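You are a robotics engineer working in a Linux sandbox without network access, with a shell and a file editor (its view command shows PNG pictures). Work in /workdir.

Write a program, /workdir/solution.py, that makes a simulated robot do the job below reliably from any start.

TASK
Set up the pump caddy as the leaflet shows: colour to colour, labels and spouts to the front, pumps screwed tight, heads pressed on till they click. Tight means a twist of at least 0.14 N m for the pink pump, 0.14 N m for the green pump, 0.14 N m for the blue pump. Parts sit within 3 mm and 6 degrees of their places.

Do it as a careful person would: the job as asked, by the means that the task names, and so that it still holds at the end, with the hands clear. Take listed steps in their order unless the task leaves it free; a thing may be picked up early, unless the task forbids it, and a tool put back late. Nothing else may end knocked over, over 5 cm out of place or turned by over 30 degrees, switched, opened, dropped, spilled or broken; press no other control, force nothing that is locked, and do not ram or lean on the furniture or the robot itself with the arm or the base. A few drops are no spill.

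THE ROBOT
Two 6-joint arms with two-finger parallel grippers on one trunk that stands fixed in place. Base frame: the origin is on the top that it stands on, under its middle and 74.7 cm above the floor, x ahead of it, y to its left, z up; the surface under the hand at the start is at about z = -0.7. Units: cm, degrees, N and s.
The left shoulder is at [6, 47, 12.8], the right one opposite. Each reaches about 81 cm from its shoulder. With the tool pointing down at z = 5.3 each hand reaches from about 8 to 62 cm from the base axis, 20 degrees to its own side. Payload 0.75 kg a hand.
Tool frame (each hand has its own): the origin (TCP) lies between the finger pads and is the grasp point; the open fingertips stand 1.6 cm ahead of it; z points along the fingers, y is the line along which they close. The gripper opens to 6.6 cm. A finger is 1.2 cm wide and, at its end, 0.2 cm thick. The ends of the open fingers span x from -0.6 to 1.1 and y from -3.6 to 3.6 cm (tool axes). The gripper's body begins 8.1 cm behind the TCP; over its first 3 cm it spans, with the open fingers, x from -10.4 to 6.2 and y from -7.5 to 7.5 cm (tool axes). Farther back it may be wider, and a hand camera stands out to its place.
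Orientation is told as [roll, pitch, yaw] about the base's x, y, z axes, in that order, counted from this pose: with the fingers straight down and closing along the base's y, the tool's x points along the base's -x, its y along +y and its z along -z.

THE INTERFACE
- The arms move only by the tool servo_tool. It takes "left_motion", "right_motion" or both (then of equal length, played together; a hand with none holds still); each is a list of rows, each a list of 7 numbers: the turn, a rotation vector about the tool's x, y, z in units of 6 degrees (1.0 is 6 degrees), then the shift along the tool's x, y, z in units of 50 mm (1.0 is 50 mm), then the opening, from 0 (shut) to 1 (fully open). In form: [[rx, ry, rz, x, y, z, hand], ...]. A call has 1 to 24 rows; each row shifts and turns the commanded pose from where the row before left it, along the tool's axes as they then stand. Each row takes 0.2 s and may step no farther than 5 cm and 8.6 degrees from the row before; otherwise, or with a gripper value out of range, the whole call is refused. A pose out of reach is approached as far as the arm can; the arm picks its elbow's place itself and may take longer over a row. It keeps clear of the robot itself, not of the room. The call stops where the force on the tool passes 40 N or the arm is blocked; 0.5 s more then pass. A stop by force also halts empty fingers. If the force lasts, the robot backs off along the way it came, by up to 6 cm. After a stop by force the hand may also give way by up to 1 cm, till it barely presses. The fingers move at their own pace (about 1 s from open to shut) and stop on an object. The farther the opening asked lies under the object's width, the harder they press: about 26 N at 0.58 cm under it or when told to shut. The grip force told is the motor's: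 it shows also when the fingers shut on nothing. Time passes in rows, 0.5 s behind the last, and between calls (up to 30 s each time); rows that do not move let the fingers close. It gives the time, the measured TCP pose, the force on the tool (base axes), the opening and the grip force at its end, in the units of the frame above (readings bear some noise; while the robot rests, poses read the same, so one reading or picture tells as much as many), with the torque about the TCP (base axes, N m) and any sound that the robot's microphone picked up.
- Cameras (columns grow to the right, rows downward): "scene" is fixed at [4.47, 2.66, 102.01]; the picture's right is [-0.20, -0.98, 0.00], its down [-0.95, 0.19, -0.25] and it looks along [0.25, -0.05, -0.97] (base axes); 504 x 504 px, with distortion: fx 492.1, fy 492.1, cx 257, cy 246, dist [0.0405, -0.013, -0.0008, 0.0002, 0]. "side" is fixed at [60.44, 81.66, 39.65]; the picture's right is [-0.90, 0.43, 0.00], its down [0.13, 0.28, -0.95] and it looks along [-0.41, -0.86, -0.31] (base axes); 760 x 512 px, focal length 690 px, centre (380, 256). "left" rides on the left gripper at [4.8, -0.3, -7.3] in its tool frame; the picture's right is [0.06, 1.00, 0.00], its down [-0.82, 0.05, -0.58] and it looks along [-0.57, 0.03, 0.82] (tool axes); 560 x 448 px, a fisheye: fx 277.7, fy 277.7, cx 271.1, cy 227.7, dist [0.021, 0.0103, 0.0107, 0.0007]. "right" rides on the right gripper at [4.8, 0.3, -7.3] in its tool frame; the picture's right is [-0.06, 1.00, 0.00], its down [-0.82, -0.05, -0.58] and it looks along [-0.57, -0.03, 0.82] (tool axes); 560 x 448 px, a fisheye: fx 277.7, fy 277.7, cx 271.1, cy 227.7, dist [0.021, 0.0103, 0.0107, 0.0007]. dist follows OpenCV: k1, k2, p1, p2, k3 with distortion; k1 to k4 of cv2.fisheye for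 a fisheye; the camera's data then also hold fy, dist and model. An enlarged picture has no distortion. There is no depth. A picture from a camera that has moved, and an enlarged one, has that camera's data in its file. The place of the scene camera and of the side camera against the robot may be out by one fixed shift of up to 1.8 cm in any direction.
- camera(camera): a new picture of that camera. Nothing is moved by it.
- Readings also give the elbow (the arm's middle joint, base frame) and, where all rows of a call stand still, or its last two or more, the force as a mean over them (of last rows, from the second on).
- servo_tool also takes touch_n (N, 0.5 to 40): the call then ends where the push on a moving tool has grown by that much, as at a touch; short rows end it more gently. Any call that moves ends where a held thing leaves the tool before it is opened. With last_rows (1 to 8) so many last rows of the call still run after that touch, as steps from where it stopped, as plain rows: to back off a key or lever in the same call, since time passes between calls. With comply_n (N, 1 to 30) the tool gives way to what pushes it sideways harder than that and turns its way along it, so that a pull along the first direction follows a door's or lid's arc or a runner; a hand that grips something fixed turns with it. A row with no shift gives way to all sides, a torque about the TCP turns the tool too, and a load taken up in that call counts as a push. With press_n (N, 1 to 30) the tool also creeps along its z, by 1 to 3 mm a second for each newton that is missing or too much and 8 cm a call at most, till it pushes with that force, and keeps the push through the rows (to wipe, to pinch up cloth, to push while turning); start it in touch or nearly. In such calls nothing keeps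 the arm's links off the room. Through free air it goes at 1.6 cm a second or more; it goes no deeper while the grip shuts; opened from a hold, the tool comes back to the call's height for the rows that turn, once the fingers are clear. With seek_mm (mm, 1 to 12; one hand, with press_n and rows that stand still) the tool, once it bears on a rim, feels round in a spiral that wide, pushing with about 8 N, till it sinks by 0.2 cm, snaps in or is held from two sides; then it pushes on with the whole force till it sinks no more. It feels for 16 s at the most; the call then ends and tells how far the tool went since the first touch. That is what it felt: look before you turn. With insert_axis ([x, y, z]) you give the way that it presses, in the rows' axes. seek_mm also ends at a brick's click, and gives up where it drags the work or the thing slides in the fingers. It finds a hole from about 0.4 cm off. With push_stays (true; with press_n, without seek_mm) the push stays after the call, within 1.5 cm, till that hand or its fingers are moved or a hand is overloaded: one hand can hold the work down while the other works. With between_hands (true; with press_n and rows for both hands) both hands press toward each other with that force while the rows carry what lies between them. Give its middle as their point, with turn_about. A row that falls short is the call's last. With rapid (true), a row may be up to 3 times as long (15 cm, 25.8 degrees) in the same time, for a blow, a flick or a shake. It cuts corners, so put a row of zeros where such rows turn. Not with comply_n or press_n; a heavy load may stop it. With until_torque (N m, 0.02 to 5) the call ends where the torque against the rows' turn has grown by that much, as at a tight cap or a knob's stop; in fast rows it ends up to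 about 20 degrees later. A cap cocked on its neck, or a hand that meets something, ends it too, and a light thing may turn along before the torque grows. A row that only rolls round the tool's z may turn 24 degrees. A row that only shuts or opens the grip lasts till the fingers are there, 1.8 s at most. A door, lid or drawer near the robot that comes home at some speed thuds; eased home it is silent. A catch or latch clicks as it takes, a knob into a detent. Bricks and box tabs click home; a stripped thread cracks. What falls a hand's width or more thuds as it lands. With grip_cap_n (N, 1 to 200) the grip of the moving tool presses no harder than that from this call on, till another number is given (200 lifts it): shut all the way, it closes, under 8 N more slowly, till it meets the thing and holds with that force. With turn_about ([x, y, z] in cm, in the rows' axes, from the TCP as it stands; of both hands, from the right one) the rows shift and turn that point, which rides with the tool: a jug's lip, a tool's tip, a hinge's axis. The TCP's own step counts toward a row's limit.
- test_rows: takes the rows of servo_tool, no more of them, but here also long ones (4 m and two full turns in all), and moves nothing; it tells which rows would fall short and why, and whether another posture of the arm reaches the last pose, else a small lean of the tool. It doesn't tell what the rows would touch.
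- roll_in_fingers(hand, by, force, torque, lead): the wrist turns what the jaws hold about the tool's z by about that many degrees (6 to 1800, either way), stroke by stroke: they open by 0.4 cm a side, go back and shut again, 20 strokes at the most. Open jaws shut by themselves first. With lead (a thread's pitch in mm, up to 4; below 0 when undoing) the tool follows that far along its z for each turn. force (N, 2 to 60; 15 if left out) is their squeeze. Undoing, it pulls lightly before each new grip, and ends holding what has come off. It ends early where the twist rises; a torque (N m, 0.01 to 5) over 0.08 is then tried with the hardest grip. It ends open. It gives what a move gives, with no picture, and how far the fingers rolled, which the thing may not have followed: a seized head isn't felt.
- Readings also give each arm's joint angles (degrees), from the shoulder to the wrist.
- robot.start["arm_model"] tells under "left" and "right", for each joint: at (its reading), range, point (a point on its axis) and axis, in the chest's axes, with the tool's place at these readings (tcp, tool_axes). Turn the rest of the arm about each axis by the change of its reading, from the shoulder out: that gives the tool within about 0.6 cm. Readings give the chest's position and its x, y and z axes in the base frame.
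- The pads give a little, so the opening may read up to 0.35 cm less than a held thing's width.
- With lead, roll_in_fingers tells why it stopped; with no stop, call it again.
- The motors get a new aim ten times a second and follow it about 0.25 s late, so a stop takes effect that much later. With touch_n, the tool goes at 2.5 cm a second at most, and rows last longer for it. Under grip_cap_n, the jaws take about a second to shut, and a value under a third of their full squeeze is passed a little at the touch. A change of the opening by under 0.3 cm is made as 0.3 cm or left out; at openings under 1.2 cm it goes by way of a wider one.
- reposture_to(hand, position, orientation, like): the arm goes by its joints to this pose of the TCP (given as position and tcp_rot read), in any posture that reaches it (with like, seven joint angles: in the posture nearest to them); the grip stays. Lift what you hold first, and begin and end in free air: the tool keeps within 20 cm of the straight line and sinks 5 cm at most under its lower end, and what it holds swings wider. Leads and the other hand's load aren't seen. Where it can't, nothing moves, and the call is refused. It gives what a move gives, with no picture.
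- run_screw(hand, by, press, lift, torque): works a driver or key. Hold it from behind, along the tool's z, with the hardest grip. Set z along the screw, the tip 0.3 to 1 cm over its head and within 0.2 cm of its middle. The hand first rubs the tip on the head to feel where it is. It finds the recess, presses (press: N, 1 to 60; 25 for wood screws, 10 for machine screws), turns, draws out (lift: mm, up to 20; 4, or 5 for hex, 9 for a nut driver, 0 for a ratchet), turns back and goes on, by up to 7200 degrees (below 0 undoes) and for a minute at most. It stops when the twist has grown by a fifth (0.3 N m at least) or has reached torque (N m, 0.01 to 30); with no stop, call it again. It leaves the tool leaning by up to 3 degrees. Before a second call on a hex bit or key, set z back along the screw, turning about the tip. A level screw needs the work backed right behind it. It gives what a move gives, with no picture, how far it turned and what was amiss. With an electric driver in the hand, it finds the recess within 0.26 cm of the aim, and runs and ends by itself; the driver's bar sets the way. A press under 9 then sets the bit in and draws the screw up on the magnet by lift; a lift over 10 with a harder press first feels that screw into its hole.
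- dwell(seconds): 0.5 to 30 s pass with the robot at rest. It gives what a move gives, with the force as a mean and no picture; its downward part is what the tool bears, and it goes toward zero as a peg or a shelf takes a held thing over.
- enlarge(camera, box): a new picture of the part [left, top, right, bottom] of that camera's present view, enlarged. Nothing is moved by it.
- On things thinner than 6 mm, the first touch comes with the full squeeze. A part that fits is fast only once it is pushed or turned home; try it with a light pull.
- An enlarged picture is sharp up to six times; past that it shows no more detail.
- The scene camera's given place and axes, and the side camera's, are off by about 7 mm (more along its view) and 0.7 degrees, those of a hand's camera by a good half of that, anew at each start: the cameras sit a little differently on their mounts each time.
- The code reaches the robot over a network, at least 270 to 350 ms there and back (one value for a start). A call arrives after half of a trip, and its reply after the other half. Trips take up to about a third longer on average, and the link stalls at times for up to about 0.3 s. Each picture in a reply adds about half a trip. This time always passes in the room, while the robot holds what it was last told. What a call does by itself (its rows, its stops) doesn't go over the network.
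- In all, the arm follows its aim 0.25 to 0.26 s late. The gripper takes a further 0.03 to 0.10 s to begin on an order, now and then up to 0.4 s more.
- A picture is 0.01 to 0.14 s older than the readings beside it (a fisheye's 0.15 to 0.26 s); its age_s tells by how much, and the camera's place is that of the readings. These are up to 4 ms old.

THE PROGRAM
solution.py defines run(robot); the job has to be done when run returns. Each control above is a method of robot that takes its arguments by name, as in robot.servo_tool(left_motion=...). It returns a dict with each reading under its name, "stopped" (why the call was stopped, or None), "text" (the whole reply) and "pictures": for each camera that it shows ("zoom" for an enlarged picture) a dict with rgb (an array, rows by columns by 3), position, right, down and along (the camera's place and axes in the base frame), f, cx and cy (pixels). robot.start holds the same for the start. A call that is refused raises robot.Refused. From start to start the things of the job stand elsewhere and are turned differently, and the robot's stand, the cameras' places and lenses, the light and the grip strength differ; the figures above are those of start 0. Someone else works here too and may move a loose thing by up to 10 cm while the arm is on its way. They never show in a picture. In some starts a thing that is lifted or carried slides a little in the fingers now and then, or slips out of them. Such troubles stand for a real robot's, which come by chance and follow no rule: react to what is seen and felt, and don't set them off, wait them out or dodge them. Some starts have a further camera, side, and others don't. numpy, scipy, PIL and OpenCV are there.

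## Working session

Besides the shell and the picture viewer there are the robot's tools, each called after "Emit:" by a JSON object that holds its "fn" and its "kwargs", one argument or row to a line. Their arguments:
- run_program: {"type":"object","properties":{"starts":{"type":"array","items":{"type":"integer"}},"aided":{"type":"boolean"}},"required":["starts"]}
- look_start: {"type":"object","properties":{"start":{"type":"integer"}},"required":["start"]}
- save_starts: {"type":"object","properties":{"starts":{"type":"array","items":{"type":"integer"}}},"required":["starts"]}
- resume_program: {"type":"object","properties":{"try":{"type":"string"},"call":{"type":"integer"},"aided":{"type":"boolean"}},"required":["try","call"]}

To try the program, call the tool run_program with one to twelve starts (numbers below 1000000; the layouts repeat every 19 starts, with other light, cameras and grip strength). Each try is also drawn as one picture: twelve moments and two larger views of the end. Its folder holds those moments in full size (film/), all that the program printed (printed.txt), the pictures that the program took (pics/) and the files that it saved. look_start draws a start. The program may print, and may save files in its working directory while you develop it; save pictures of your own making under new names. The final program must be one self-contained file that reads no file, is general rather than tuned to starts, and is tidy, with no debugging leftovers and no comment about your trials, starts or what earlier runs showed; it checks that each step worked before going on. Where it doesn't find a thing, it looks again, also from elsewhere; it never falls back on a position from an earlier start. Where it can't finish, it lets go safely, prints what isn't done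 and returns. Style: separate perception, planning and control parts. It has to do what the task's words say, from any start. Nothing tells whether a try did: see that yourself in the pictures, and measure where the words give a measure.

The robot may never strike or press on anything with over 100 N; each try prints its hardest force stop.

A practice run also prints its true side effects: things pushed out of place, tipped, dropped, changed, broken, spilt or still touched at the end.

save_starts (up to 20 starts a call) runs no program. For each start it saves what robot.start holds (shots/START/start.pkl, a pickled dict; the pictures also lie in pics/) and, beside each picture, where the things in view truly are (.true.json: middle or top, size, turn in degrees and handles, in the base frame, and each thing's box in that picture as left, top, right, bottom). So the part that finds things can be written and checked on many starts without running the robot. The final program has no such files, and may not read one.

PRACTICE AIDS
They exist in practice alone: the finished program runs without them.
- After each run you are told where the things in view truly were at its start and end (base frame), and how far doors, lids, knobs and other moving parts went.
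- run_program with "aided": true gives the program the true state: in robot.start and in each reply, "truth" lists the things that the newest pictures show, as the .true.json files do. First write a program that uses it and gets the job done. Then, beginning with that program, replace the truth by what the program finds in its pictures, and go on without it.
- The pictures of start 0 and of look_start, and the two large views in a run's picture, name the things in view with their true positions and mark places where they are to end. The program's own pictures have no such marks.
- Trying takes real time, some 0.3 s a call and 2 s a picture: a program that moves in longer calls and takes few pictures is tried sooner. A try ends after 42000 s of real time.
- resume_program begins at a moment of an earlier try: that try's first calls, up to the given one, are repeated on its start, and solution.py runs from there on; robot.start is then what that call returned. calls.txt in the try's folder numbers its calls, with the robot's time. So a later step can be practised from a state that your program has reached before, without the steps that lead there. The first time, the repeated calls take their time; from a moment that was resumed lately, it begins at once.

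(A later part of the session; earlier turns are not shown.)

```bash
cd /workdir && cat src/60_control.py src/70_task.py dev/rec.py dev/exp_job.py dev/cl.py dev/jl.py dev/kv.py dev/dv.py dev/ed.py
```

```text
# ======================================================================================
# Control
# ======================================================================================

class Friction:
    """Each joint stops short of its aim: by `centre` plus or minus `half`, as it was moving. Both are tracked."""

    def __init__(self):
        self.state = np.c_[np.zeros(6), [0.17, 0.95, 0.5, 0.15, 0.25, 0.2]]
        self.covariance = np.array([np.diag([0.6, 0.1 + 0.15 * half]) ** 2 for half in self.state[:, 1]])

    def lead(self, ways):
        return self.state[:, 0] + ways * self.state[:, 1]

    def learn(self, ways, lags, travel):
        self.covariance[:, 0, 0] += 0.04 ** 2 + min(0.01 * travel, 0.3) ** 2
        for joint in np.flatnonzero(ways):
            h, P = np.array([1, ways[joint]]), self.covariance[joint]
            gain = P @ h / (h @ P @ h + 0.12 ** 2)
            self.state[joint] += gain * np.clip(lags[joint] - h @ self.state[joint], -1.2, 1.2)
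            self.covariance[joint] = P - np.outer(gain, h @ P)
        self.state[:, 1] = np.clip(self.state[:, 1], 0.05, 1.8)


def told_tool(reply, side):
    turn = Rotation.from_euler("xyz", reply[side + "_tcp_rot"], degrees=True).as_matrix()
    return pose(turn @ FINGERS_DOWN, reply[side + "_position"])


class Arm:
    """One arm with its hand and camera. Poses are the tool's true ones, in the world."""

    ROW_SHIFT, ROW_TURN, ROWS = 4.8, 8.3 * DEG, 24

    def __init__(self, robot, side):
        self.robot, self.side = robot, side
        self.kinematics = Kinematics(robot.start, side)
        self.told_mount = inverse(told_tool(robot.start, side)) @ Picture(robot.start["pictures"][side]).told
        self.calibration = Calibration(self.kinematics, np.eye(4), self.told_mount)
        self.friction = Friction()
        self.aim = told_tool(robot.start, side)  # where the motors are told to put the tool, in the base frame
        self.aim_known = False
        self.opening = FULL_OPENING
        self.correction = np.eye(4)  # from the calibrated pose to the one that the last picture showed
        self.held, self.hold = None, None  # the part in the fingers and its pose in the tool's frame
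        self.read(robot.start)

    def read(self, reply):
        self.reply = reply
        q = np.array(reply[self.side + "_joint angles"])[Kinematics.JOINTS]
        self.q = self.kinematics.refine(q, told_tool(reply, self.side))
        self.width = reply[self.side + "_width"]
        self.force = self.calibration.base[:3, :3] @ reply[self.side + "_contact_force"]
        return reply["stopped"] if "stopped" in reply else None

    def tool_at(self, q):
        return self.correction @ self.calibration.tool(q)

    @property
    def tool(self):
        return self.tool_at(self.q)

    @property
    def load(self):
        """The pose of the held part."""
        return self.tool @ self.hold

    @property
    def shoulder(self):
        return apply(self.calibration.base, self.kinematics.shoulder)

    def solve(self, target):
        return self.calibration.solve(inverse(self.correction) @ target)

    def reset_aim(self):
        """Makes the motors' aim known again; to be done in free air."""
        turn = Rotation.from_matrix(self.aim[:3, :3] @ FINGERS_DOWN).as_euler("xyz", degrees=True)
        try:
            self.read(self.robot.reposture_to(hand=self.side, position=self.aim[:3, 3].tolist(), orientation=turn.tolist()))
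            self.aim_known = True
        except self.robot.Refused:
            pass

    def send(self, aims, **options):
        """Plays aims of the tool in the base frame, one a row where they are near enough. Tells why it stopped."""
        steps, last = [], self.aim
        for end in aims:
            twist = twist_between(last, end)
            count = math.ceil(max(np.linalg.norm(twist[:3]) / self.ROW_SHIFT,
                                  np.linalg.norm(twist[3:]) / self.ROW_TURN, 1e-6))
            steps += [nudged(last, twist * (k + 1) / count) for k in range(count)]
            last = end
        for first in range(0, len(steps), self.ROWS):
            batch = [self.aim] + steps[first:first + self.ROWS]
            moves = [inverse(a) @ b for a, b in zip(batch, batch[1:])]
            rows = [[*(rot_vector(T[:3, :3]) / (6 * DEG)).tolist(), *(T[:3, 3] / 5).tolist(),
                     float(self.opening / FULL_OPENING)] for T in moves]
            stopped = self.read(self.robot.servo_tool(**{self.side + "_motion": rows}, **options))
            self.aim = batch[-1]
            if stopped:
                self.aim, self.aim_known = self.aim_after_stop(batch, stopped), False
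                return stopped
        return None

    def aim_after_stop(self, batch, stopped):
        """After a touch the aim lies on the rows' line as far as the tool got; else it is the measured pose."""
        here = self.kinematics.forward(self.q)
        row = re.search(r"row (\d+)", stopped)
        if "row's line" not in stopped or not row:
            return here
        moving = [k for k in range(1, min(int(row.group(1)), len(batch) - 1) + 1)
                  if np.linalg.norm(batch[k][:3, 3] - batch[k - 1][:3, 3]) > 1e-4]
        if not moving:
            return batch[0]
        start, end = batch[moving[-1] - 1], batch[moving[-1]]
        way = unit(end[:3, 3] - start[:3, 3])
        return shifted(end, way * (way @ (here[:3, 3] - end[:3, 3])))

    def follow(self, path, free=True, **options):
        """Leads the joints along a path, one posture a row, each ahead by what its friction takes."""
        aims, ways, turned_at, start = [], np.zeros(6), self.q.copy(), self.q
        for q in path:
            moved = q - turned_at
            ways = np.where(abs(moved) > 0.05, np.sign(moved), ways)
            turned_at = np.where((abs(moved) > 0.05) | (moved * ways > 0), q, turned_at)
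            aims.append(q + self.friction.lead(ways))
        stopped = self.send([self.kinematics.forward(q) for q in aims + aims[-1:] * 2], **options)
        if free and not stopped:
            self.friction.learn(ways, aims[-1] - self.q, abs(self.q - start).max())
        return stopped

    def travel(self, route):
        """Moves the joints evenly from posture to posture, easing off at each."""
        if not self.aim_known:
            self.reset_aim()
        path, last, pace = [], self.q, 0.7 if self.held else 0.95
        for q in route:
            shift, turn = stride(self, last, q)
            rows = max(shift / self.ROW_SHIFT, turn / self.ROW_TURN) / pace
            speeds = np.minimum(np.minimum(np.arange(1, rows + 3), np.arange(1, rows + 3)[::-1]), 2.5)
            path += [last + (q - last) * share for share in np.cumsum(speeds) / speeds.sum()]
            last = q
        stopped = self.follow(path)
        if stopped:
            raise Trouble(f"the {self.side} arm was stopped on its way: {stopped}")

    def straight(self, target, step):
        """Postures that lead the tool straight to the target, `step` apart."""
        start = self.tool
        twist = twist_between(start, target)
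        count = math.ceil(max(np.linalg.norm(twist[:3]), 15 * np.linalg.norm(twist[3:]), 1e-6) / step)
        path = [self.solve(nudged(start, twist * (k + 1) / count)) for k in range(count)]
        if any(q is None or np.any(q < self.kinematics.limits[:, 0]) or np.any(q > self.kinematics.limits[:, 1])
               for q in path) or abs(np.diff([self.q] + path, axis=0)).max() > 25:
            raise Trouble(f"the {self.side} arm cannot reach there")
        return path

    def move(self, target, step=1.2):
        stopped = self.follow(self.straight(target, step))
        if stopped:
            raise Trouble(f"the {self.side} hand was stopped: {stopped}")

    def feel(self, target, force, step=0.4):
        """Moves straight towards the target until the push has grown by the force. Tells whether it has."""
        stopped = self.follow(self.straight(target, step), free=False, touch_n=force)
        log("feel", force, "left", fmt(twist_between(self.tool, target)), "F", self.force, "w", self.width, (stopped or "")[:60], self.reply.get("sound", ""))
        return bool(stopped)

    def settle(self, target, point=(0, 0, 0), shift=0.05, turn=0.4 * DEG, tries=4):
        """Corrects the last small error, as it shows sideways at a point of the tool's frame."""
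        for _ in range(tries):
            miss = apply(target, point) - apply(self.tool, point)
            if np.linalg.norm(miss * [1, 1, 0.3]) < shift and np.linalg.norm(twist_between(self.tool, target)[3:]) < turn:
                break
            self.move(target)
        log("settled", fmt(twist_between(self.tool, target)), apply(target, point) - apply(self.tool, point))

    def roll(self, **options):
        """Turns what lies between the fingers, stroke by stroke; the fingers end open."""
        self.read(self.robot.roll_in_fingers(hand=self.side, **options))
        self.opening = self.width
        self.aim, self.aim_known = self.kinematics.forward(self.q + self.friction.lead(0)), False
        return self.reply["text"]

    def set_opening(self, opening, **options):
        self.opening = float(np.clip(opening, 0, FULL_OPENING))
        self.send([self.aim], **options)


# ======================================================================================
# The job
# ======================================================================================

PARKED = np.array([-24.0, -25.0, 105.0, 0.0, 100.0, -24.0])  # each arm beside its own shoulder, out of the view


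class Job:
    def __init__(self, robot):
        self.robot = robot
        self.arms = [Arm(robot, side) for side in SIDES]
        self.scene = SceneCamera(robot)
        self.world, self.eyes = None, {}

    # ---- getting about

    def go(self, arm, goal, margin=2.0):
        """Brings an arm to a posture, with the other arm out of the way."""
        if goal is None:
            raise Trouble(f"the {arm.side} arm cannot reach there")
        for other in self.arms:
            if other is not arm and goal is not PARKED:
                self.park(other)
        arm.travel(plan_route(arm, self.world, goal, margin))
        arm.correction = np.eye(4)

    def park(self, arm):
        if abs(arm.q - PARKED).max() > 8:
            self.go(arm, PARKED)

    def survey(self, *doubted):
        for arm in self.arms:
            self.park(arm)
        self.scene.survey(*doubted)

    # ---- getting ready

    def prepare(self):
        for arm in self.arms:
            arm.travel([raised(arm, arm.q, 26), PARKED])
        self.world = self.scene.find_caddy()
        if self.world is None:
            raise Trouble("the caddy is not to be seen")
        self.scene.survey()
        for arm in self.arms:
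            arm.calibration = Calibration(arm.kinematics, self.world.base, arm.told_mount)
            self.eyes[arm] = HandCamera(self.robot, arm, self.world)
        for arm in self.arms:
            arm.calibration = Calibration(arm.kinematics, self.world.base, arm.told_mount)
            self.calibrate(arm)
            self.world.base = arm.calibration.base

    def calibrate(self, arm):
        """Looks at the caddy from postures as unlike as may be, to learn how the arm's readings err."""
        eye, used, good = self.eyes[arm], [], 0
        while good < 6 and len(used) < 10:
            first = good == 0
            views = plan_views(arm, self.world, CADDY_SIZE * Z, (15, 30) if first else (10, 28, 45, 60),
                               27 if first else 21, 3.9 if first else 2.5)
            if not views:
                break
            q = max(views, key=lambda view: min([np.linalg.norm(view[1] - q) for q in used] + [90]) - 30 * view[0])[1]
            used.append(q)
            self.go(arm, q, 3.5 if first else 2.0)
            picture = eye.shoot()
            if first:
                eye.fix_mount()
            if eye.first_fix() if first else eye.fix_hand():
                good += 1
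                eye.white = picture.white if eye.white is None else eye.white
        log("calib", arm.calibration.values[:12], arm.calibration.values[12:18], arm.calibration.values[18:])
        if good < 2:
            raise Trouble(f"the {arm.side} hand's camera does not make out the caddy")

    def find_label(self, bottle):
        """Looks at the sides of a standing bottle until it is known which one bears the label."""
        tried = []
        while not bottle.label_known and len(tried) < 5:
            middle = apply(bottle.pose, LABEL_HEIGHT * Z)
            unseen = [bottle.pose[:3, :3] @ rot(Z * k * math.pi / 2) @ -Y for k in np.flatnonzero(bottle.sides >= 0)]
            others = self.world.things(bottle)

            def gain(eye):
                if any(np.linalg.norm(eye - point) < 6 for point in tried):
                    return 0
                points = np.array([middle + normal * BOTTLE_WIDTH / 2 for normal in unseen])
                return (ramp((unit(eye - points) * unseen).sum(1), 0.3, 0.5) * ~hidden(eye, points, others)).sum()

            views = [(gain(eye) - 0.3 * cost - 0.2 * (abs(arm.q - PARKED).max() < 8), arm, q, eye) for arm in self.arms
                     for cost, q, eye in plan_views(arm, self.world, middle, (40, 52, 64), 20, 2.5) if gain(eye) > 0.5]
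            if not views:
                return
            _, arm, q, point = max(views, key=lambda view: view[0])
            tried.append(point)
            self.go(arm, q)
            self.eyes[arm].look()
            bottle.pose = self.sighted(arm, bottle, bottle.pose)
            self.eyes[arm].read_label(bottle)

    def sighted(self, arm, part, place):
        place = self.eyes[arm].locate(part, place)
        if place is None:
            raise Trouble(f"the {part.name} is not where it was")
        return place

    # ---- moving a part

    def close_in(self, arm, part, grip, place):
        """Brings the open fingers round a resting part, looking on the way. Gives the part's pose."""
        arm.opening = opening_for(part, grip)
        self.go(arm, arm.solve(backed(place @ grip.tool, part.approach)))
        for distance in (part.approach - 1.5, 0.8):
            self.eyes[arm].look()
            part.pose = place = self.sighted(arm, part, place)
            if distance > 1:
                arm.move(backed(place @ grip.tool, distance))
        for _ in range(2):
            if not arm.feel(place @ grip.tool, 12, step=0.5):
                break
        if np.linalg.norm(twist_between(arm.tool, place @ grip.tool)[:3]) > 0.6:
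            raise Trouble(f"the fingers met something on their way to the {part.name}")
        arm.settle(place @ grip.tool, shift=0.1, turn=1.0 * DEG, tries=2)
        return place

    def take(self, part, leg):
        arm = leg.arm
        place = self.close_in(arm, part, leg.grip, leg.start)
        arm.set_opening(0)
        log("gripped", part.name, arm.width, arm.reply[arm.side + "_grip_force"])
        if abs(arm.width + 0.15 - leg.grip.width) > 0.5:
            raise Trouble(f"the fingers did not close on the {part.name}")
        arm.held, arm.hold = part, inverse(arm.tool) @ place
        self.eyes[arm].look()
        arm.move(shifted(arm.tool, Z * part.lift(place)))

    def hover(self, arm, end, height):
        """Holds the load right over its goal."""
        target = shifted(end, Z * height) @ inverse(arm.hold)
        arm.move(target)
        tip = apply(arm.hold, Z * arm.held.shape.vertices[:, 2].min())
        arm.settle(target, tip)

    def lower(self, arm, end, force, beyond=0.4):
        """Lowers the load towards its goal until it bears. Gives how far it stays above the goal."""
        arm.feel(shifted(end, -Z * beyond) @ inverse(arm.hold), force)
        return arm.load[2, 3] - end[2, 3]

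    def let_go(self, arm, grip):
        part = arm.held
        part.pose = arm.load
        arm.held = None
        arm.set_opening(opening_for(part, grip))
        arm.move(backed(arm.tool, part.approach))

    def set_down(self, part, leg):
        """Leaves the load on a free spot."""
        arm = leg.arm
        self.go(arm, arm.solve(shifted(leg.end, Z * 3) @ inverse(arm.hold)))
        self.eyes[arm].look()
        self.hover(arm, leg.end, 1.2)
        for _ in range(3):
            if self.lower(arm, leg.end, 8, beyond=0.9) < 0.5:
                break
        self.let_go(arm, leg.grip)
        self.eyes[arm].look()
        part.pose = self.sighted(arm, part, leg.end)

    def insert(self, part, leg):
        arm, eye = leg.arm, self.eyes[leg.arm]
        turn = inverse(part.seat) @ leg.end
        self.go(arm, arm.solve(shifted(leg.end, Z * (part.depth + 3)) @ inverse(arm.hold)))
        eye.look()
        if isinstance(part.host, Part):
            part.host.pose = eye.locate(part.host, part.host.pose, 0.1, 1.0)
        end = part.seat @ turn
        for attempt in range(4):
            self.hover(arm, end, part.depth + 1.0)
            eye.look()
            self.hover(arm, end, part.depth + 0.4)
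            if isinstance(part, Pump):
                self.hover(arm, end, 4.0)
                eye.look()
                self.hover(arm, end, 1.8)
            gap = self.lower(arm, end, 8, 1.5)
            log("gap", gap)
            eye.look()
            gap = self.lower(arm, end, 12 if not isinstance(part, Head) else 30, 1.5)
            log("gap", gap, arm.reply["text"][-300:])
            eye.look()
            if gap < part.depth - 0.6 or isinstance(part, Head):
                break
        self.let_go(arm, leg.grip)
        eye.look()
        eye.locate(part, part.pose, 0.3, 2.0)
        part.seated = True

    def screw(self, pump):
        planner = GripPlanner(self.arms, self.world, pump)
        options = [(planner.cost_at(arm, pump.grips[0], way) + abs(arm.solve(way @ pump.grips[0].tool)[5]) / 90, arm, way) for arm in self.arms for way in [level_pose(*pump.pose[:3, 3], t) for t in pump.turns] if arm.solve(way @ pump.grips[0].tool) is not None]
        cost, arm, way = min(options, key=lambda o: o[0])
        log("screw", arm.side, cost)
        self.close_in(arm, pump, pump.grips[0], way)
        for k in range(3):
            log(arm.roll(by=720, force=15, torque=0.2, lead=3.0))
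            self.eyes[arm].look()
            found = self.eyes[arm].locate(pump, pump.pose)
            pump.pose = pump.pose if found is None else found
            if "tight" in arm.reply["text"] or "rose" in arm.reply["text"]:
                break
        arm.move(backed(arm.tool, pump.approach))

    def install(self, part):
        setbacks = {}
        for _ in range(4):
            if isinstance(part, Bottle) and part.upright:
                self.find_label(part)
            leg = GripPlanner(self.arms, self.world, part).plan(setbacks)
            log("LEG", part.name, leg.arm.side, "lean", leg.grip.lean, "at", leg.grip.point, "cost %.2f" % leg.cost, leg.final, leg.end[:3, 3])
            self.take(part, leg)
            if not leg.final:
                self.set_down(part, leg)
                continue
            self.insert(part, leg)
            if isinstance(part, Pump):
                self.screw(part)
            return

import pickle
class Rec:
    def __init__(s,robot): s.r=robot; s.start=robot.start; s.Refused=robot.Refused; s.log=[('start',{},dict(robot.start))]; s.truth={}; s.note(robot.start); globals()['REC']=s
    def note(s,o):
        for t in o.get('truth') or []: s.truth[t['name']]=t
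    def __getattr__(s,n):
        def f(**k):
            o=getattr(s.r,n)(**k); s.log.append((n,k,dict(o))); s.note(o); return o
        return f
    def save(s): pickle.dump(s.log,open('log.pkl','wb')); pickle.dump(KEPT,open('kept.pkl','wb'))
np.set_printoptions(precision=2,suppress=True,linewidth=190,floatmode='fixed',sign=' ')
def rpy2R(rpy): return Rotation.from_euler('xyz',rpy,degrees=True).as_matrix()@FINGERS_DOWN
def fmt(tw): return str(tw/np.r_[1,1,1,DEG,DEG,DEG])
KEPT=[]; REC=None; LOGFILE=open('log.txt','w')
def log(*a):
    print('[%d]'%(len(REC.log)-1) if REC else '',*a,file=LOGFILE,flush=True)
def keep_picture(p,fit):
    marks=[]
    for thing,points,normals,targets,sure,trust in fit.matches:
        marks.append(np.c_[p.project(apply(thing.pose,points)),fit.misses(thing,points,normals,targets),sure])
    KEPT.append(dict(call=len(REC.log)-1 if REC else 0,told=p.told,pose=p.pose,white=p.white,marks=np.vstack(marks) if marks else np.zeros((0,4)),things=[(t.name,t.pose,t.seen) for t in fit.things]))
import traceback
def run(robot):
    rb=Rec(robot)
    try:
        job=Job(rb); job.prepare(); W=job.world
        for p in W.parts: log(p.name,None if p.pose is None else (p.pose[:3,3],round(yaw_of(p.pose)/DEG)),getattr(p,'sides',''))
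        for p in W.parts:
            for k in range(2):
                try: job.install(p); break
                except Trouble as t:
                    log('TROUBLE',t)
                    if any(a.held for a in job.arms): raise
                    for a in job.arms:
                        if abs(a.q-PARKED).max()>8: a.set_opening(6.6); a.move(backed(a.tool,3))
                    job.survey(p)
        job.survey()
    except Exception: log(traceback.format_exc()); print(traceback.format_exc()[-600:])
    finally: rb.save()
# usage: cl.py RUN a b [side]  -> calls with commanded shift (base axes) and readings
from kv import *
L,K=load(sys.argv[1]); a,b=int(sys.argv[2]),int(sys.argv[3])
last={}
for i,(n,k,o) in enumerate(L[:b+1]):
    side=k.get('hand') or ('left' if 'left_motion' in k else 'right' if 'right_motion' in k else None)
    if side and i>=a:
        T0=last[side]; T=T0.copy()
        for r in k.get(side+'_motion',[]): T=T@pose(rot(np.array(r[:3])*6*DEG),np.array(r[3:6])*5)
        print(i,n[:5],side[0],len(k.get(side+'_motion',[])),{x:v for x,v in k.items() if 'motion' not in x and x!='hand'},'cmd',T[:3,3]-T0[:3,3],'went',np.array(o[side+'_position'])-T0[:3,3],'F',np.array(o[side+'_contact_force']),'t',o['time_s'],'w',o[side+'_width'],(o['stopped'] or '')[:int(sys.argv[4]) if len(sys.argv)>4 else 50],o.get('sound',''))
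    for s in SIDES:
        if s+'_position' in o: last[s]=read_pose(o,s)
# joint-level view: commanded (integrated) vs measured
from kv import *
L,K=load(sys.argv[1]); a,b=int(sys.argv[2]),int(sys.argv[3]); side=sys.argv[4]
kin=Kinematics(L[0][2],side); T=told_tool(L[0][2],side); ql=None
def ik(T):
    q=kin.solve(T)
    for _ in range(2):
        F,J=kin.jacobian(q); q=q+np.linalg.solve(J,twist_between(F,T))
    return q
for i,(n,k,o) in enumerate(L[:b+1]):
    if n=='reposture_to' and k['hand']==side: T=pose(rpy2R(k['orientation']),k['position'])
    elif side+'_motion' in k:
        for r in k[side+'_motion']: T=T@pose(rot(np.array(r[:3])*6*DEG),np.array(r[3:6])*5)
    else: continue
    q=ik(told_tool(o,side))
    if i>=a: print(i,n[:3],len(k.get(side+'_motion',[])),'moved',q-ql,'lag',ik(T)-q,'STOP' if o['stopped'] else '', q.round() if i==a else '')
    ql=q
# usage: kv.py RUN cols height crop(0/1) call[,call..]|name  -> v/a.png
from dv import *
def load(run):
    d=glob.glob(f'/workdir/runs/{run}*')[0]
    return pickle.load(open(d+'/log.pkl','rb')),pickle.load(open(d+'/kept.pkl','rb'))
def pic(L,e):
    data=list(L[e['call']][2]['pictures'].values())[0]; p=Picture(data,e['white']); p.pose=e['pose']; return p
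def overlay(L,es,k=2,crop=False,marks=True):
    p=pic(L,es[-1]); im=cv2.resize(bgr(p),None,fx=k,fy=k,interpolation=cv2.INTER_CUBIC)
    for e in es if marks else ():
        for x,y,m,s in e['marks']: cv2.circle(im,(int((x+.5)*k*16-8),int((y+.5)*k*16-8)),8*k,(0,255,0) if abs(m)<1.3 and s>.25 else (0,0,255) if s>.25 else (255,0,255),-1,cv2.LINE_AA,4)
    m=es[-1]['marks']
    if crop and len(m):
        c=(m[:,:2].min(0)+m[:,:2].max(0))/2*k; r=int((np.ptp(m[:,:2],axis=0).max()/2+15)*k); x,y=c.astype(int)
        im=cv2.copyMakeBorder(im,r,r,r,r,0)[y:y+2*r,x:x+2*r]
    return im
if __name__=='__main__':
    run,cols,h,crop,sel=sys.argv[1:6]; L,K=load(run)
    if sel[0].isdigit(): calls=[int(c) for c in sel.split(',')]
    else: calls=sorted({e['call'] for e in K if sel in e['things'][0][0]})
    ims=[]
    for c in calls:
        es=[e for e in K if e['call']==c]
        ims.append(overlay(L,es,3 if int(crop) else 2,int(crop)) if es else np.ascontiguousarray(list(L[c][2]['pictures'].values())[0]['rgb'][...,::-1]))
    sheet(ims,'/workdir/v/a.png',int(cols),int(h),[str(c) for c in calls])
import glob,pickle,sys,json,time
for _p in sorted(glob.glob('/workdir/src/*.py')): exec(compile(open(_p).read(),_p,'exec'))
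from sheet import sheet
np.set_printoptions(precision=2,suppress=True,linewidth=190,floatmode='fixed',sign=' ')
def rpy2R(rpy): return Rotation.from_euler('xyz',rpy,degrees=True).as_matrix()@FINGERS_DOWN
def read_pose(o,h): return pose(rpy2R(o[h+'_tcp_rot']),o[h+'_position'])
def bgr(p): return np.ascontiguousarray((np.clip(p.rgb*0.9,0,1)*255).astype(np.uint8)[...,::-1])
def draw(p,fit=None,things=(),k=2):
    im=cv2.resize(bgr(p),None,fx=k,fy=k,interpolation=cv2.INTER_CUBIC)
    def dot(u,c): cv2.circle(im,(int((u[0]+.5)*k*16-8),int((u[1]+.5)*k*16-8)),18,c,-1,cv2.LINE_AA,4)
    if fit:
        for thing,points,normals,targets,sure,trust in fit.matches:
            px=p.project(apply(thing.pose,points)); m=fit.misses(thing,points,normals,targets)
            for u,mm,s in zip(px,m,sure): dot(u,(0,255,0) if abs(mm)<1.3 and s>.25 else (0,0,255) if s>.25 else (255,0,255))
    for t in things:
        eye=apply(inverse(t.pose),p.pose[:3,3])
        for line in [s.outline(eye) for s in t.shape.solids]+[m.points for m in t.shape.marks]:
            line=np.vstack([np.linspace(a,b,6) for a,b in zip(line,np.roll(line,-1,0))])
            px=np.clip(p.project(apply(t.pose,line)),-3000,3000); cv2.polylines(im,[((px+.5)*k*16-8).astype(np.int32)],True,(0,255,255),1,cv2.LINE_AA,4)
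    return im
def truth_pose(c,yaw,h): return level_pose(c[0],c[1],c[2]-h,yaw*DEG)
def fmt(tw): return str(tw/np.r_[1,1,1,DEG,DEG,DEG])
VERBOSE=[False]
def log(*a):
    if VERBOSE[0]: print(*a)
def keep_picture(*a): pass
def sub(p,pairs):
    p='/workdir/'+p; s=open(p).read()
    for a,b in pairs:
        assert s.count(a)==1,(p,s.count(a),a)
        s=s.replace(a,b)
    open(p,'w').write(s)
def between(p,a,b,new):
    p='/workdir/'+p; s=open(p).read(); i=s.index(a); j=s.index(b,i+1) if b else len(s)
    open(p,'w').write(s[:i]+new+s[j:])
```

View /workdir/start0/pics/000_side.png

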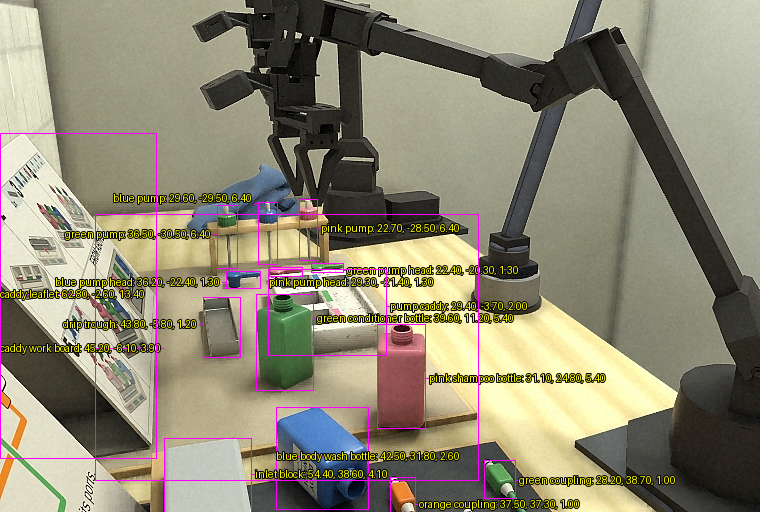

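```bash
cd /workdir && cat dev/fr.py dev/plan_test.py && ls runs/011_start11 && cat runs/011_start11/log.txt | tail -40
```

```text
from kv import *
def series(run,side):
    L,K=load(run); kin=Kinematics(L[0][2],side); T=None; ql=None; out=[]
    def ik(T):
        q=kin.solve(T)
        if q is None: return None
        for _ in range(2):
            F,J=kin.jacobian(q); q=q+np.linalg.solve(J,twist_between(F,T))
        return q
    for i,(n,k,o) in enumerate(L):
        if n=='reposture_to' and k['hand']==side: T=pose(rpy2R(k['orientation']),k['position']); Ts=[]
        elif side+'_motion' in k and T is not None:
            Ts=[T]
            for r in k[side+'_motion']: T=T@pose(rot(np.array(r[:3])*6*DEG),np.array(r[3:6])*5); Ts.append(T)
        else:
            if n=='roll_in_fingers' and k['hand']==side: T=None
            continue
        if o['stopped']: T=None; continue
        q=ik(told_tool(o,side))
        if len(Ts)>4 and ql is not None and np.allclose(Ts[-1],Ts[-3]):
            Q=[ik(t) for t in Ts[-6:]]
            if all(x is not None for x in Q):
                d=np.diff(Q,axis=0)[:-2]; way=np.where(np.all(d>0.05,0)&(q-ql>2),1,np.where(np.all(d<-0.05,0)&(q-ql<-2),-1,0))
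                _,pts,ax=kin.chain(q); F=kin.forward(q); masses=[((pts[1]+pts[2])/2,.8,1),((pts[2]+pts[4])/2,.9,2),(apply(F,[0,0,-12]),1.0,5)]
                tau=np.array([sum(m*np.cross(ax[j],p-pts[j])[2] for p,m,last in masses if j<=last) for j in range(6)])*-0.098
                out.append((i,q,way,Q[-1]-q,tau,k[side+'_motion'][-1][6]==0))
        ql=q
    return out
if __name__=='__main__':
  for run in sys.argv[1:]:
    for side in SIDES:
        S=series(run,side); print(run,side,len(S))
        for j in range(6):
            R=[(w[j],l[j],t[j]) for i,q,w,l,t,h in S if w[j] and not h]
            if len(R)<7: continue
            w,l,t=np.array(R).T; A=np.c_[np.ones(len(w)),w,t,w*abs(t)]; x=np.linalg.solve(A.T@A+1e-3*np.eye(4),A.T@l); A2=A[:,:2]; x2=np.linalg.lstsq(A2,l,rcond=None)[0]
            print('  j',j+1,len(w),'c,h,c_tau,h_tau',x,'res %.2f'%np.std(l-A@x),'simple',x2,'res %.2f'%np.std(l-A2@x2),'tau %.1f..%.1f'%(t.min(),t.max()))
from dv import *
NAMES={'pink bottle':'pink shampoo bottle','green bottle':'green conditioner bottle','blue bottle':'blue body wash bottle','trough':'drip trough'}
def tname(n): return NAMES.get(n) or (n if n.endswith('pump') else n.replace('head','pump head'))
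class FakeRobot:
    def __init__(s,start): s.start=start
def setup(s):
    start=pickle.load(open(f'../shots/{s}/start.pkl','rb')); T={}
    for f in glob.glob(f'../shots/{s}/pics/*.true.json'):
        for t in json.load(open(f))['things']: T[t['name']]=t
    P=[T[c+' pump'] for c in COLOURS]; m=np.mean([t['centre'] for t in P],0); C=level_pose(*m[:2],m[2]-6.22,P[0]['yaw']*DEG)@level_pose(-25.5,-4.06,0); W=World(COLOURS,inverse(C))
    for p in W.parts:
        t=T.get(tname(p.name))
        if t is None: print('missing',p.name); continue
        R=rot(Z*t['yaw']*DEG)
        if t['tilt']>45: R=R@rot(X*math.pi/2)
        v=p.shape.vertices; p.pose=W.base@pose(R,t['centre']-R@((v.min(0)+v.max(0))/2))
    W.add_rack(); arms=[Arm(FakeRobot(start),side) for side in SIDES]
    for a in arms: a.calibration=Calibration(a.kinematics,W.base,a.told_mount); a.q=PARKED.copy()
    return W,arms
if __name__=='__main__':
  for s in map(int,sys.argv[1:]):
    W,arms=setup(s); out=[]; t0=time.time()
    for p in W.parts:
        if p.pose is None: p.pose=p.seat; p.seated=True; continue
        txt=p.name[0]+p.kind[0]+':'
        for k in range(4):
            p.label_known=p.upright
            try: leg=GripPlanner(arms,W,p).plan({})
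            except Trouble as t: txt+='FAIL'; break
            txt+='%s%d/%.1f%s'%(leg.arm.side[0].upper(),leg.grip.lean,leg.cost,'' if leg.final else '>(%d,%d)'%tuple(leg.end[:2,3])); p.pose=leg.end
            if leg.final: break
        p.pose=p.seat; p.seated=True; out.append(txt)
    print(s,' '.join(out),'%.0fs'%(time.time()-t0),flush=True)
calls.txt
film
film.png
kept.pkl
log.pkl
log.txt
pics
printed.txt
solution.py
[135] measure green bottle sup 0.88 n 80 [-0.23  0.25 -0.44 -0.11  0.22  1.37] at [ 0.09  2.76  0.98]
[139] fix left sup 0.00 n 0 [ 0.00  0.00  0.00  0.00  0.00  0.00]
[139] measure blue bottle sup 0.77 n 90 [-0.05 -0.08 -0.00 -0.01  0.06  0.51] at [-28.57  -2.37   0.05]
[139] measure blue bottle sup 0.77 n 90 [-0.05 -0.08 -0.00 -0.01  0.05  0.64] at [-28.58  -2.37   0.04]
[139] blue bottle side 0 coloured 1.00 facing 0.48
[139] blue bottle side 1 coloured 1.00 facing 0.57
[142] fix left sup 0.85 n 43 [-0.02  0.03  0.03  0.08 -0.11  0.14]
[142] measure blue bottle sup 0.87 n 97 [ 0.05  0.02  0.03  0.11 -0.09  0.80] at [-28.52  -2.35   0.07]
[142] blue bottle side 2 coloured 0.00 facing 0.41
[142] blue bottle side 3 coloured 1.00 facing 0.48
[142] LEG blue bottle left lean -30 at [ 0.00  0.00  7.40] cost 2.19 True [ 7.20  2.65  0.60]
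[145] fix left sup 0.70 n 2 [-0.00 -0.00 -0.00 -0.01  0.00 -0.01]
[145] measure blue bottle sup 0.86 n 120 [ 0.04  0.10  0.02  0.02 -0.01 -1.30] at [-28.48  -2.26   0.09]
[147] fix left sup 0.00 n 0 [ 0.00  0.00  0.00  0.00  0.00  0.00]
[147] measure blue bottle sup 0.85 n 129 [ 0.01  0.03  0.00 -0.07  0.01  0.00] at [-28.47  -2.22   0.10]
[147] measure blue bottle sup 0.85 n 129 [ 0.01  0.03  0.00 -0.07  0.01  0.00] at [-28.47  -2.22   0.10]
[148] feel 12 left [-0.13 -0.03 -0.10 -0.17  0.45 -0.09] F [ 5.18  6.10 -0.81] w 6.39  
[149] settled [-0.03  0.03 -0.07 -0.09  0.33  0.01] [-0.03  0.03 -0.07]
[150] gripped blue bottle 4.69 32.8
[151] measure blue bottle sup 0.81 n 169 [-0.04 -0.17 -0.03  0.13 -0.05 -0.07] at [-28.52  -2.40   0.06]
[151] measure blue bottle sup 0.81 n 169 [-0.03 -0.17 -0.03  0.22 -0.11 -0.13] at [-28.52  -2.40   0.06]
[151] fix left sup 0.00 n 0 [ 0.00  0.00  0.00  0.00  0.00  0.00]
[152] TROUBLE the left arm has no free way
[152] Traceback (most recent call last):
  File "solution.py", line 1998, in run
    try: job.install(p); break
         ~~~~~~~~~~~^^^
  File "solution.py", line 1964, in install
    self.insert(part, leg)
    ~~~~~~~~~~~^^^^^^^^^^^
  File "solution.py", line 1912, in insert
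    self.go(arm, arm.solve(shifted(leg.end, Z * (part.depth + 3)) @ inverse(arm.hold)))
    ~~~~~~~^^^^^^^^^^^^^^^^^^^^^^^^^^^^^^^^^^^^^^^^^^^^^^^^^^^^^^^^^^^^^^^^^^^^^^^^^^^^
  File "solution.py", line 1765, in go
    arm.travel(plan_route(arm, self.world, goal, margin))
               ~~~~~~~~~~^^^^^^^^^^^^^^^^^^^^^^^^^^^^^^^
  File "solution.py", line 1427, in plan_route
    raise Trouble(f"the {arm.side} arm has no free way")
<run_path>.Trouble: the left arm has no free way
```

```bash
cd /workdir/dev && python3 fr.py 011_start11 011_start8 010_start0 010_start4 009_start0 009_start4 2>&1 | head -90
```

```text
011_start11 left 23
  j 2 9 c,h,c_tau,h_tau [-0.74 -0.58 -0.14  0.26] res 0.20 simple [-0.75  0.43] res 0.24 tau 2.6..9.5
  j 3 13 c,h,c_tau,h_tau [ 0.23  1.31 -0.16 -0.21] res 0.20 simple [-0.43  0.44] res 0.22 tau 3.4..4.4
  j 4 8 c,h,c_tau,h_tau [ 0.03 -0.05  0.61  1.46] res 0.27 simple [ 0.03  0.13] res 0.29 tau -0.4..0.2
  j 5 13 c,h,c_tau,h_tau [ 0.03  0.17 -0.18  0.41] res 0.19 simple [ 0.01  0.22] res 0.21 tau -0.4..0.4
  j 6 9 c,h,c_tau,h_tau [ 0.01  0.16  0.06 -0.07] res 0.17 simple [ 0.01  0.16] res 0.17 tau -0.0..0.0
011_start11 right 13
  j 2 8 c,h,c_tau,h_tau [-0.12  0.42 -0.17  0.09] res 0.11 simple [-0.91  0.54] res 0.24 tau 2.4..9.9
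  j 3 8 c,h,c_tau,h_tau [ 1.17  2.32 -0.37 -0.49] res 0.15 simple [-0.33  0.31] res 0.17 tau 4.0..4.3
  j 5 10 c,h,c_tau,h_tau [-0.02  0.27  0.48  0.99] res 0.15 simple [-0.05  0.32] res 0.17 tau -0.0..0.5
011_start8 left 17
  j 3 11 c,h,c_tau,h_tau [-0.10 -0.20 -0.02  0.10] res 0.17 simple [-0.21  0.21] res 0.17 tau 3.8..4.4
  j 5 11 c,h,c_tau,h_tau [-0.10  0.10 -0.17 -0.64] res 0.17 simple [-0.05  0.05] res 0.19 tau -0.2..0.3
  j 6 9 c,h,c_tau,h_tau [-0.13  0.14 -0.05 -0.03] res 0.14 simple [-0.13  0.14] res 0.14 tau -0.0..0.0
011_start8 right 13
  j 1 7 c,h,c_tau,h_tau [ 0.03  0.13  0.00  0.00] res 0.18 simple [ 0.03  0.13] res 0.18 tau -0.0..-0.0
  j 2 7 c,h,c_tau,h_tau [-0.08  0.50 -0.15  0.10] res 0.05 simple [-0.62  0.71] res 0.15 tau 2.4..8.8
  j 3 9 c,h,c_tau,h_tau [ 1.05 -1.58 -0.35  0.51] res 0.09 simple [-0.40  0.52] res 0.13 tau 3.9..4.3
  j 5 10 c,h,c_tau,h_tau [-0.11  0.24 -0.85 -0.11] res 0.11 simple [-0.13  0.24] res 0.13 tau -0.1..0.2
010_start0 left 17
  j 1 9 c,h,c_tau,h_tau [-0.09  0.19  0.00  0.00] res 0.14 simple [-0.09  0.19] res 0.14 tau -0.0..-0.0
  j 2 11 c,h,c_tau,h_tau [-0.35  0.25 -0.11  0.11] res 0.20 simple [-0.84  0.68] res 0.37 tau 2.4..10.5
  j 3 13 c,h,c_tau,h_tau [ 2.22 -1.61 -0.68  0.57] res 0.29 simple [-0.61  0.77] res 0.34 tau 3.7..4.4
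  j 4 10 c,h,c_tau,h_tau [ 0.00  0.01 -0.79  0.10] res 0.13 simple [ 0.07  0.18] res 0.19 tau -0.4..0.3
  j 5 12 c,h,c_tau,h_tau [ 0.07  0.15  0.24  0.83] res 0.22 simple [ 0.07  0.25] res 0.23 tau -0.4..0.2
  j 6 15 c,h,c_tau,h_tau [ 0.05  0.13 -0.30  0.11] res 0.16 simple [ 0.05  0.13] res 0.16 tau -0.0..0.0
010_start0 right 24
  j 1 13 c,h,c_tau,h_tau [-0.14  0.19  0.00  0.00] res 0.18 simple [-0.14  0.19] res 0.18 tau -0.0..-0.0
  j 2 15 c,h,c_tau,h_tau [-0.04  0.62 -0.16  0.05] res 0.20 simple [-0.81  0.60] res 0.30 tau 2.5..9.8
  j 3 21 c,h,c_tau,h_tau [ 0.48  0.16 -0.20  0.09] res 0.25 simple [-0.33  0.54] res 0.26 tau 2.8..4.3
  j 4 13 c,h,c_tau,h_tau [ 0.03  0.10 -0.11  0.74] res 0.08 simple [ 0.02  0.23] res 0.15 tau -0.4..0.4
  j 5 21 c,h,c_tau,h_tau [ 0.05  0.27 -0.31  0.25] res 0.16 simple [ 0.09  0.29] res 0.16 tau -0.4..0.1
  j 6 18 c,h,c_tau,h_tau [-0.20  0.24  0.00 -0.05] res 0.29 simple [-0.20  0.24] res 0.29 tau -0.0..0.0
010_start4 left 16
  j 1 9 c,h,c_tau,h_tau [ 0.11  0.09  0.00  0.00] res 0.21 simple [ 0.11  0.09] res 0.21 tau -0.0..-0.0
  j 2 11 c,h,c_tau,h_tau [-0.13  0.42 -0.16  0.08] res 0.21 simple [-0.91  0.61] res 0.47 tau 2.4..10.6
  j 3 13 c,h,c_tau,h_tau [ 1.59 -0.84 -0.45  0.29] res 0.40 simple [-0.27  0.39] res 0.41 tau 3.4..4.3
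  j 4 11 c,h,c_tau,h_tau [-0.06  0.10 -0.61  0.17] res 0.13 simple [-0.04  0.24] res 0.20 tau -0.5..0.3
  j 5 10 c,h,c_tau,h_tau [ 0.02 -0.01  0.44  0.58] res 0.14 simple [-0.03  0.06] res 0.17 tau -0.4..0.3
  j 6 14 c,h,c_tau,h_tau [ 0.20  0.19 -0.02  0.05] res 0.25 simple [ 0.20  0.19] res 0.25 tau -0.0..0.0
010_start4 right 25
  j 1 11 c,h,c_tau,h_tau [-0.05  0.14  0.00  0.00] res 0.13 simple [-0.05  0.14] res 0.13 tau -0.0..-0.0
  j 2 14 c,h,c_tau,h_tau [ 0.27  0.88 -0.20  0.03] res 0.11 simple [-1.09  0.81] res 0.51 tau 2.4..10.1
  j 3 19 c,h,c_tau,h_tau [ 1.49 -1.24 -0.42  0.41] res 0.19 simple [-0.21  0.45] res 0.23 tau 2.7..4.5
  j 4 13 c,h,c_tau,h_tau [-0.01  0.08 -0.55  0.61] res 0.09 simple [-0.00  0.24] res 0.19 tau -0.3..0.4
  j 5 21 c,h,c_tau,h_tau [-0.14  0.12 -0.07 -0.15] res 0.14 simple [-0.13  0.09] res 0.14 tau -0.4..0.3
  j 6 22 c,h,c_tau,h_tau [-0.10  0.15  0.03  0.11] res 0.15 simple [-0.10  0.15] res 0.15 tau -0.0..0.0
009_start0 left 1
009_start0 right 1
009_start4 left 1
009_start4 right 1
```

```bash
cd /workdir/dev && python3 jl.py 011_start11 112 136 left
```

```text
113 ser 13 moved [ 1.42  2.99  4.34  0.00 -7.32 -0.24] lag [ 0.12 -0.34  0.04  0.35 -0.22 -0.29]  
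114 ser 1 moved [ 0.04  0.07 -0.03  0.04  0.06 -0.08] lag [ 0.08 -0.42  0.07  0.30 -0.28 -0.21]  
116 ser 4 moved [-0.01  0.05 -2.72 -0.62  3.39  0.92] lag [-0.02 -2.52 -0.81  0.15  0.18  0.16]  
117 ser 23 moved [ 27.47   3.86 -17.44  -7.01   5.65  39.04] lag [ 0.13 -1.97 -0.16  0.03 -0.06 -0.33]  
119 ser 4 moved [-0.11  1.20  2.35  0.20 -2.64 -0.30] lag [-0.32 -1.19  0.96  0.52 -0.83 -0.23]  
120 ser 3 moved [ 0.01 -0.01  0.93  0.19 -0.77  0.34] lag [-0.15 -3.45  0.56  0.41 -0.43 -0.16]  
121 ser 3 moved [-0.06 -0.24  0.20  0.11  0.06 -0.57] lag [-0.09 -3.60  0.41 -0.02 -0.33  0.03]  
122 ser 3 moved [-0.02 -0.18  0.06 -0.04 -0.11  0.30] lag [-0.07 -3.68 -0.17 -0.00 -0.28  0.10]  
123 ser 3 moved [-0.00 -0.23 -0.16  0.04  0.17 -0.08] lag [-0.06 -3.66  0.50 -0.06 -0.52  0.06]  
125 ser 3 moved [ 0.05 -0.27  1.29 -0.30 -0.92  0.55] lag [ 0.21 -3.49  0.29 -0.22 -0.59 -0.01]  
126 ser 3 moved [ 0.05  0.02 -0.03 -0.19 -0.13 -0.30] lag [ 0.23 -3.55  0.08 -0.12 -0.54 -0.02]  
127 ser 3 moved [ 0.10 -0.07  0.01 -0.23 -0.19  0.16] lag [ 0.15 -3.53  0.06  0.09 -0.39  0.15]  
128 ser 3 moved [-0.01 -0.18  0.16  0.13 -0.11  0.28] lag [-0.06 -3.39 -0.10  0.35 -0.09 -0.10]  
129 ser 15 moved [ 0.04 -0.02  1.84  0.37 -2.11 -0.36] lag [-0.31 -0.39  5.78  0.31 -6.61 -1.08] STOP 
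131 ser 12 moved [ 0.56 -0.05  3.14 -1.35 -3.40  1.23] lag [-0.30  0.84  5.37  0.16 -7.00 -0.90]  
133 ser 1 moved [-0.02 -0.07  0.60 -0.04 -0.45 -0.02] lag [-0.28  0.91  4.77  0.21 -6.55 -0.87]  
134 ser 9 moved [-0.66 -4.37 -8.04  0.01 11.96  0.08] lag [-0.51 -3.65  8.68  0.21 -8.30 -0.75]  
136 rep 0 moved [ 0.01 -0.60  3.27 -0.08 -2.94  0.02] lag [-0.21 -2.86  0.19 -0.00 -0.42  0.06]  
```

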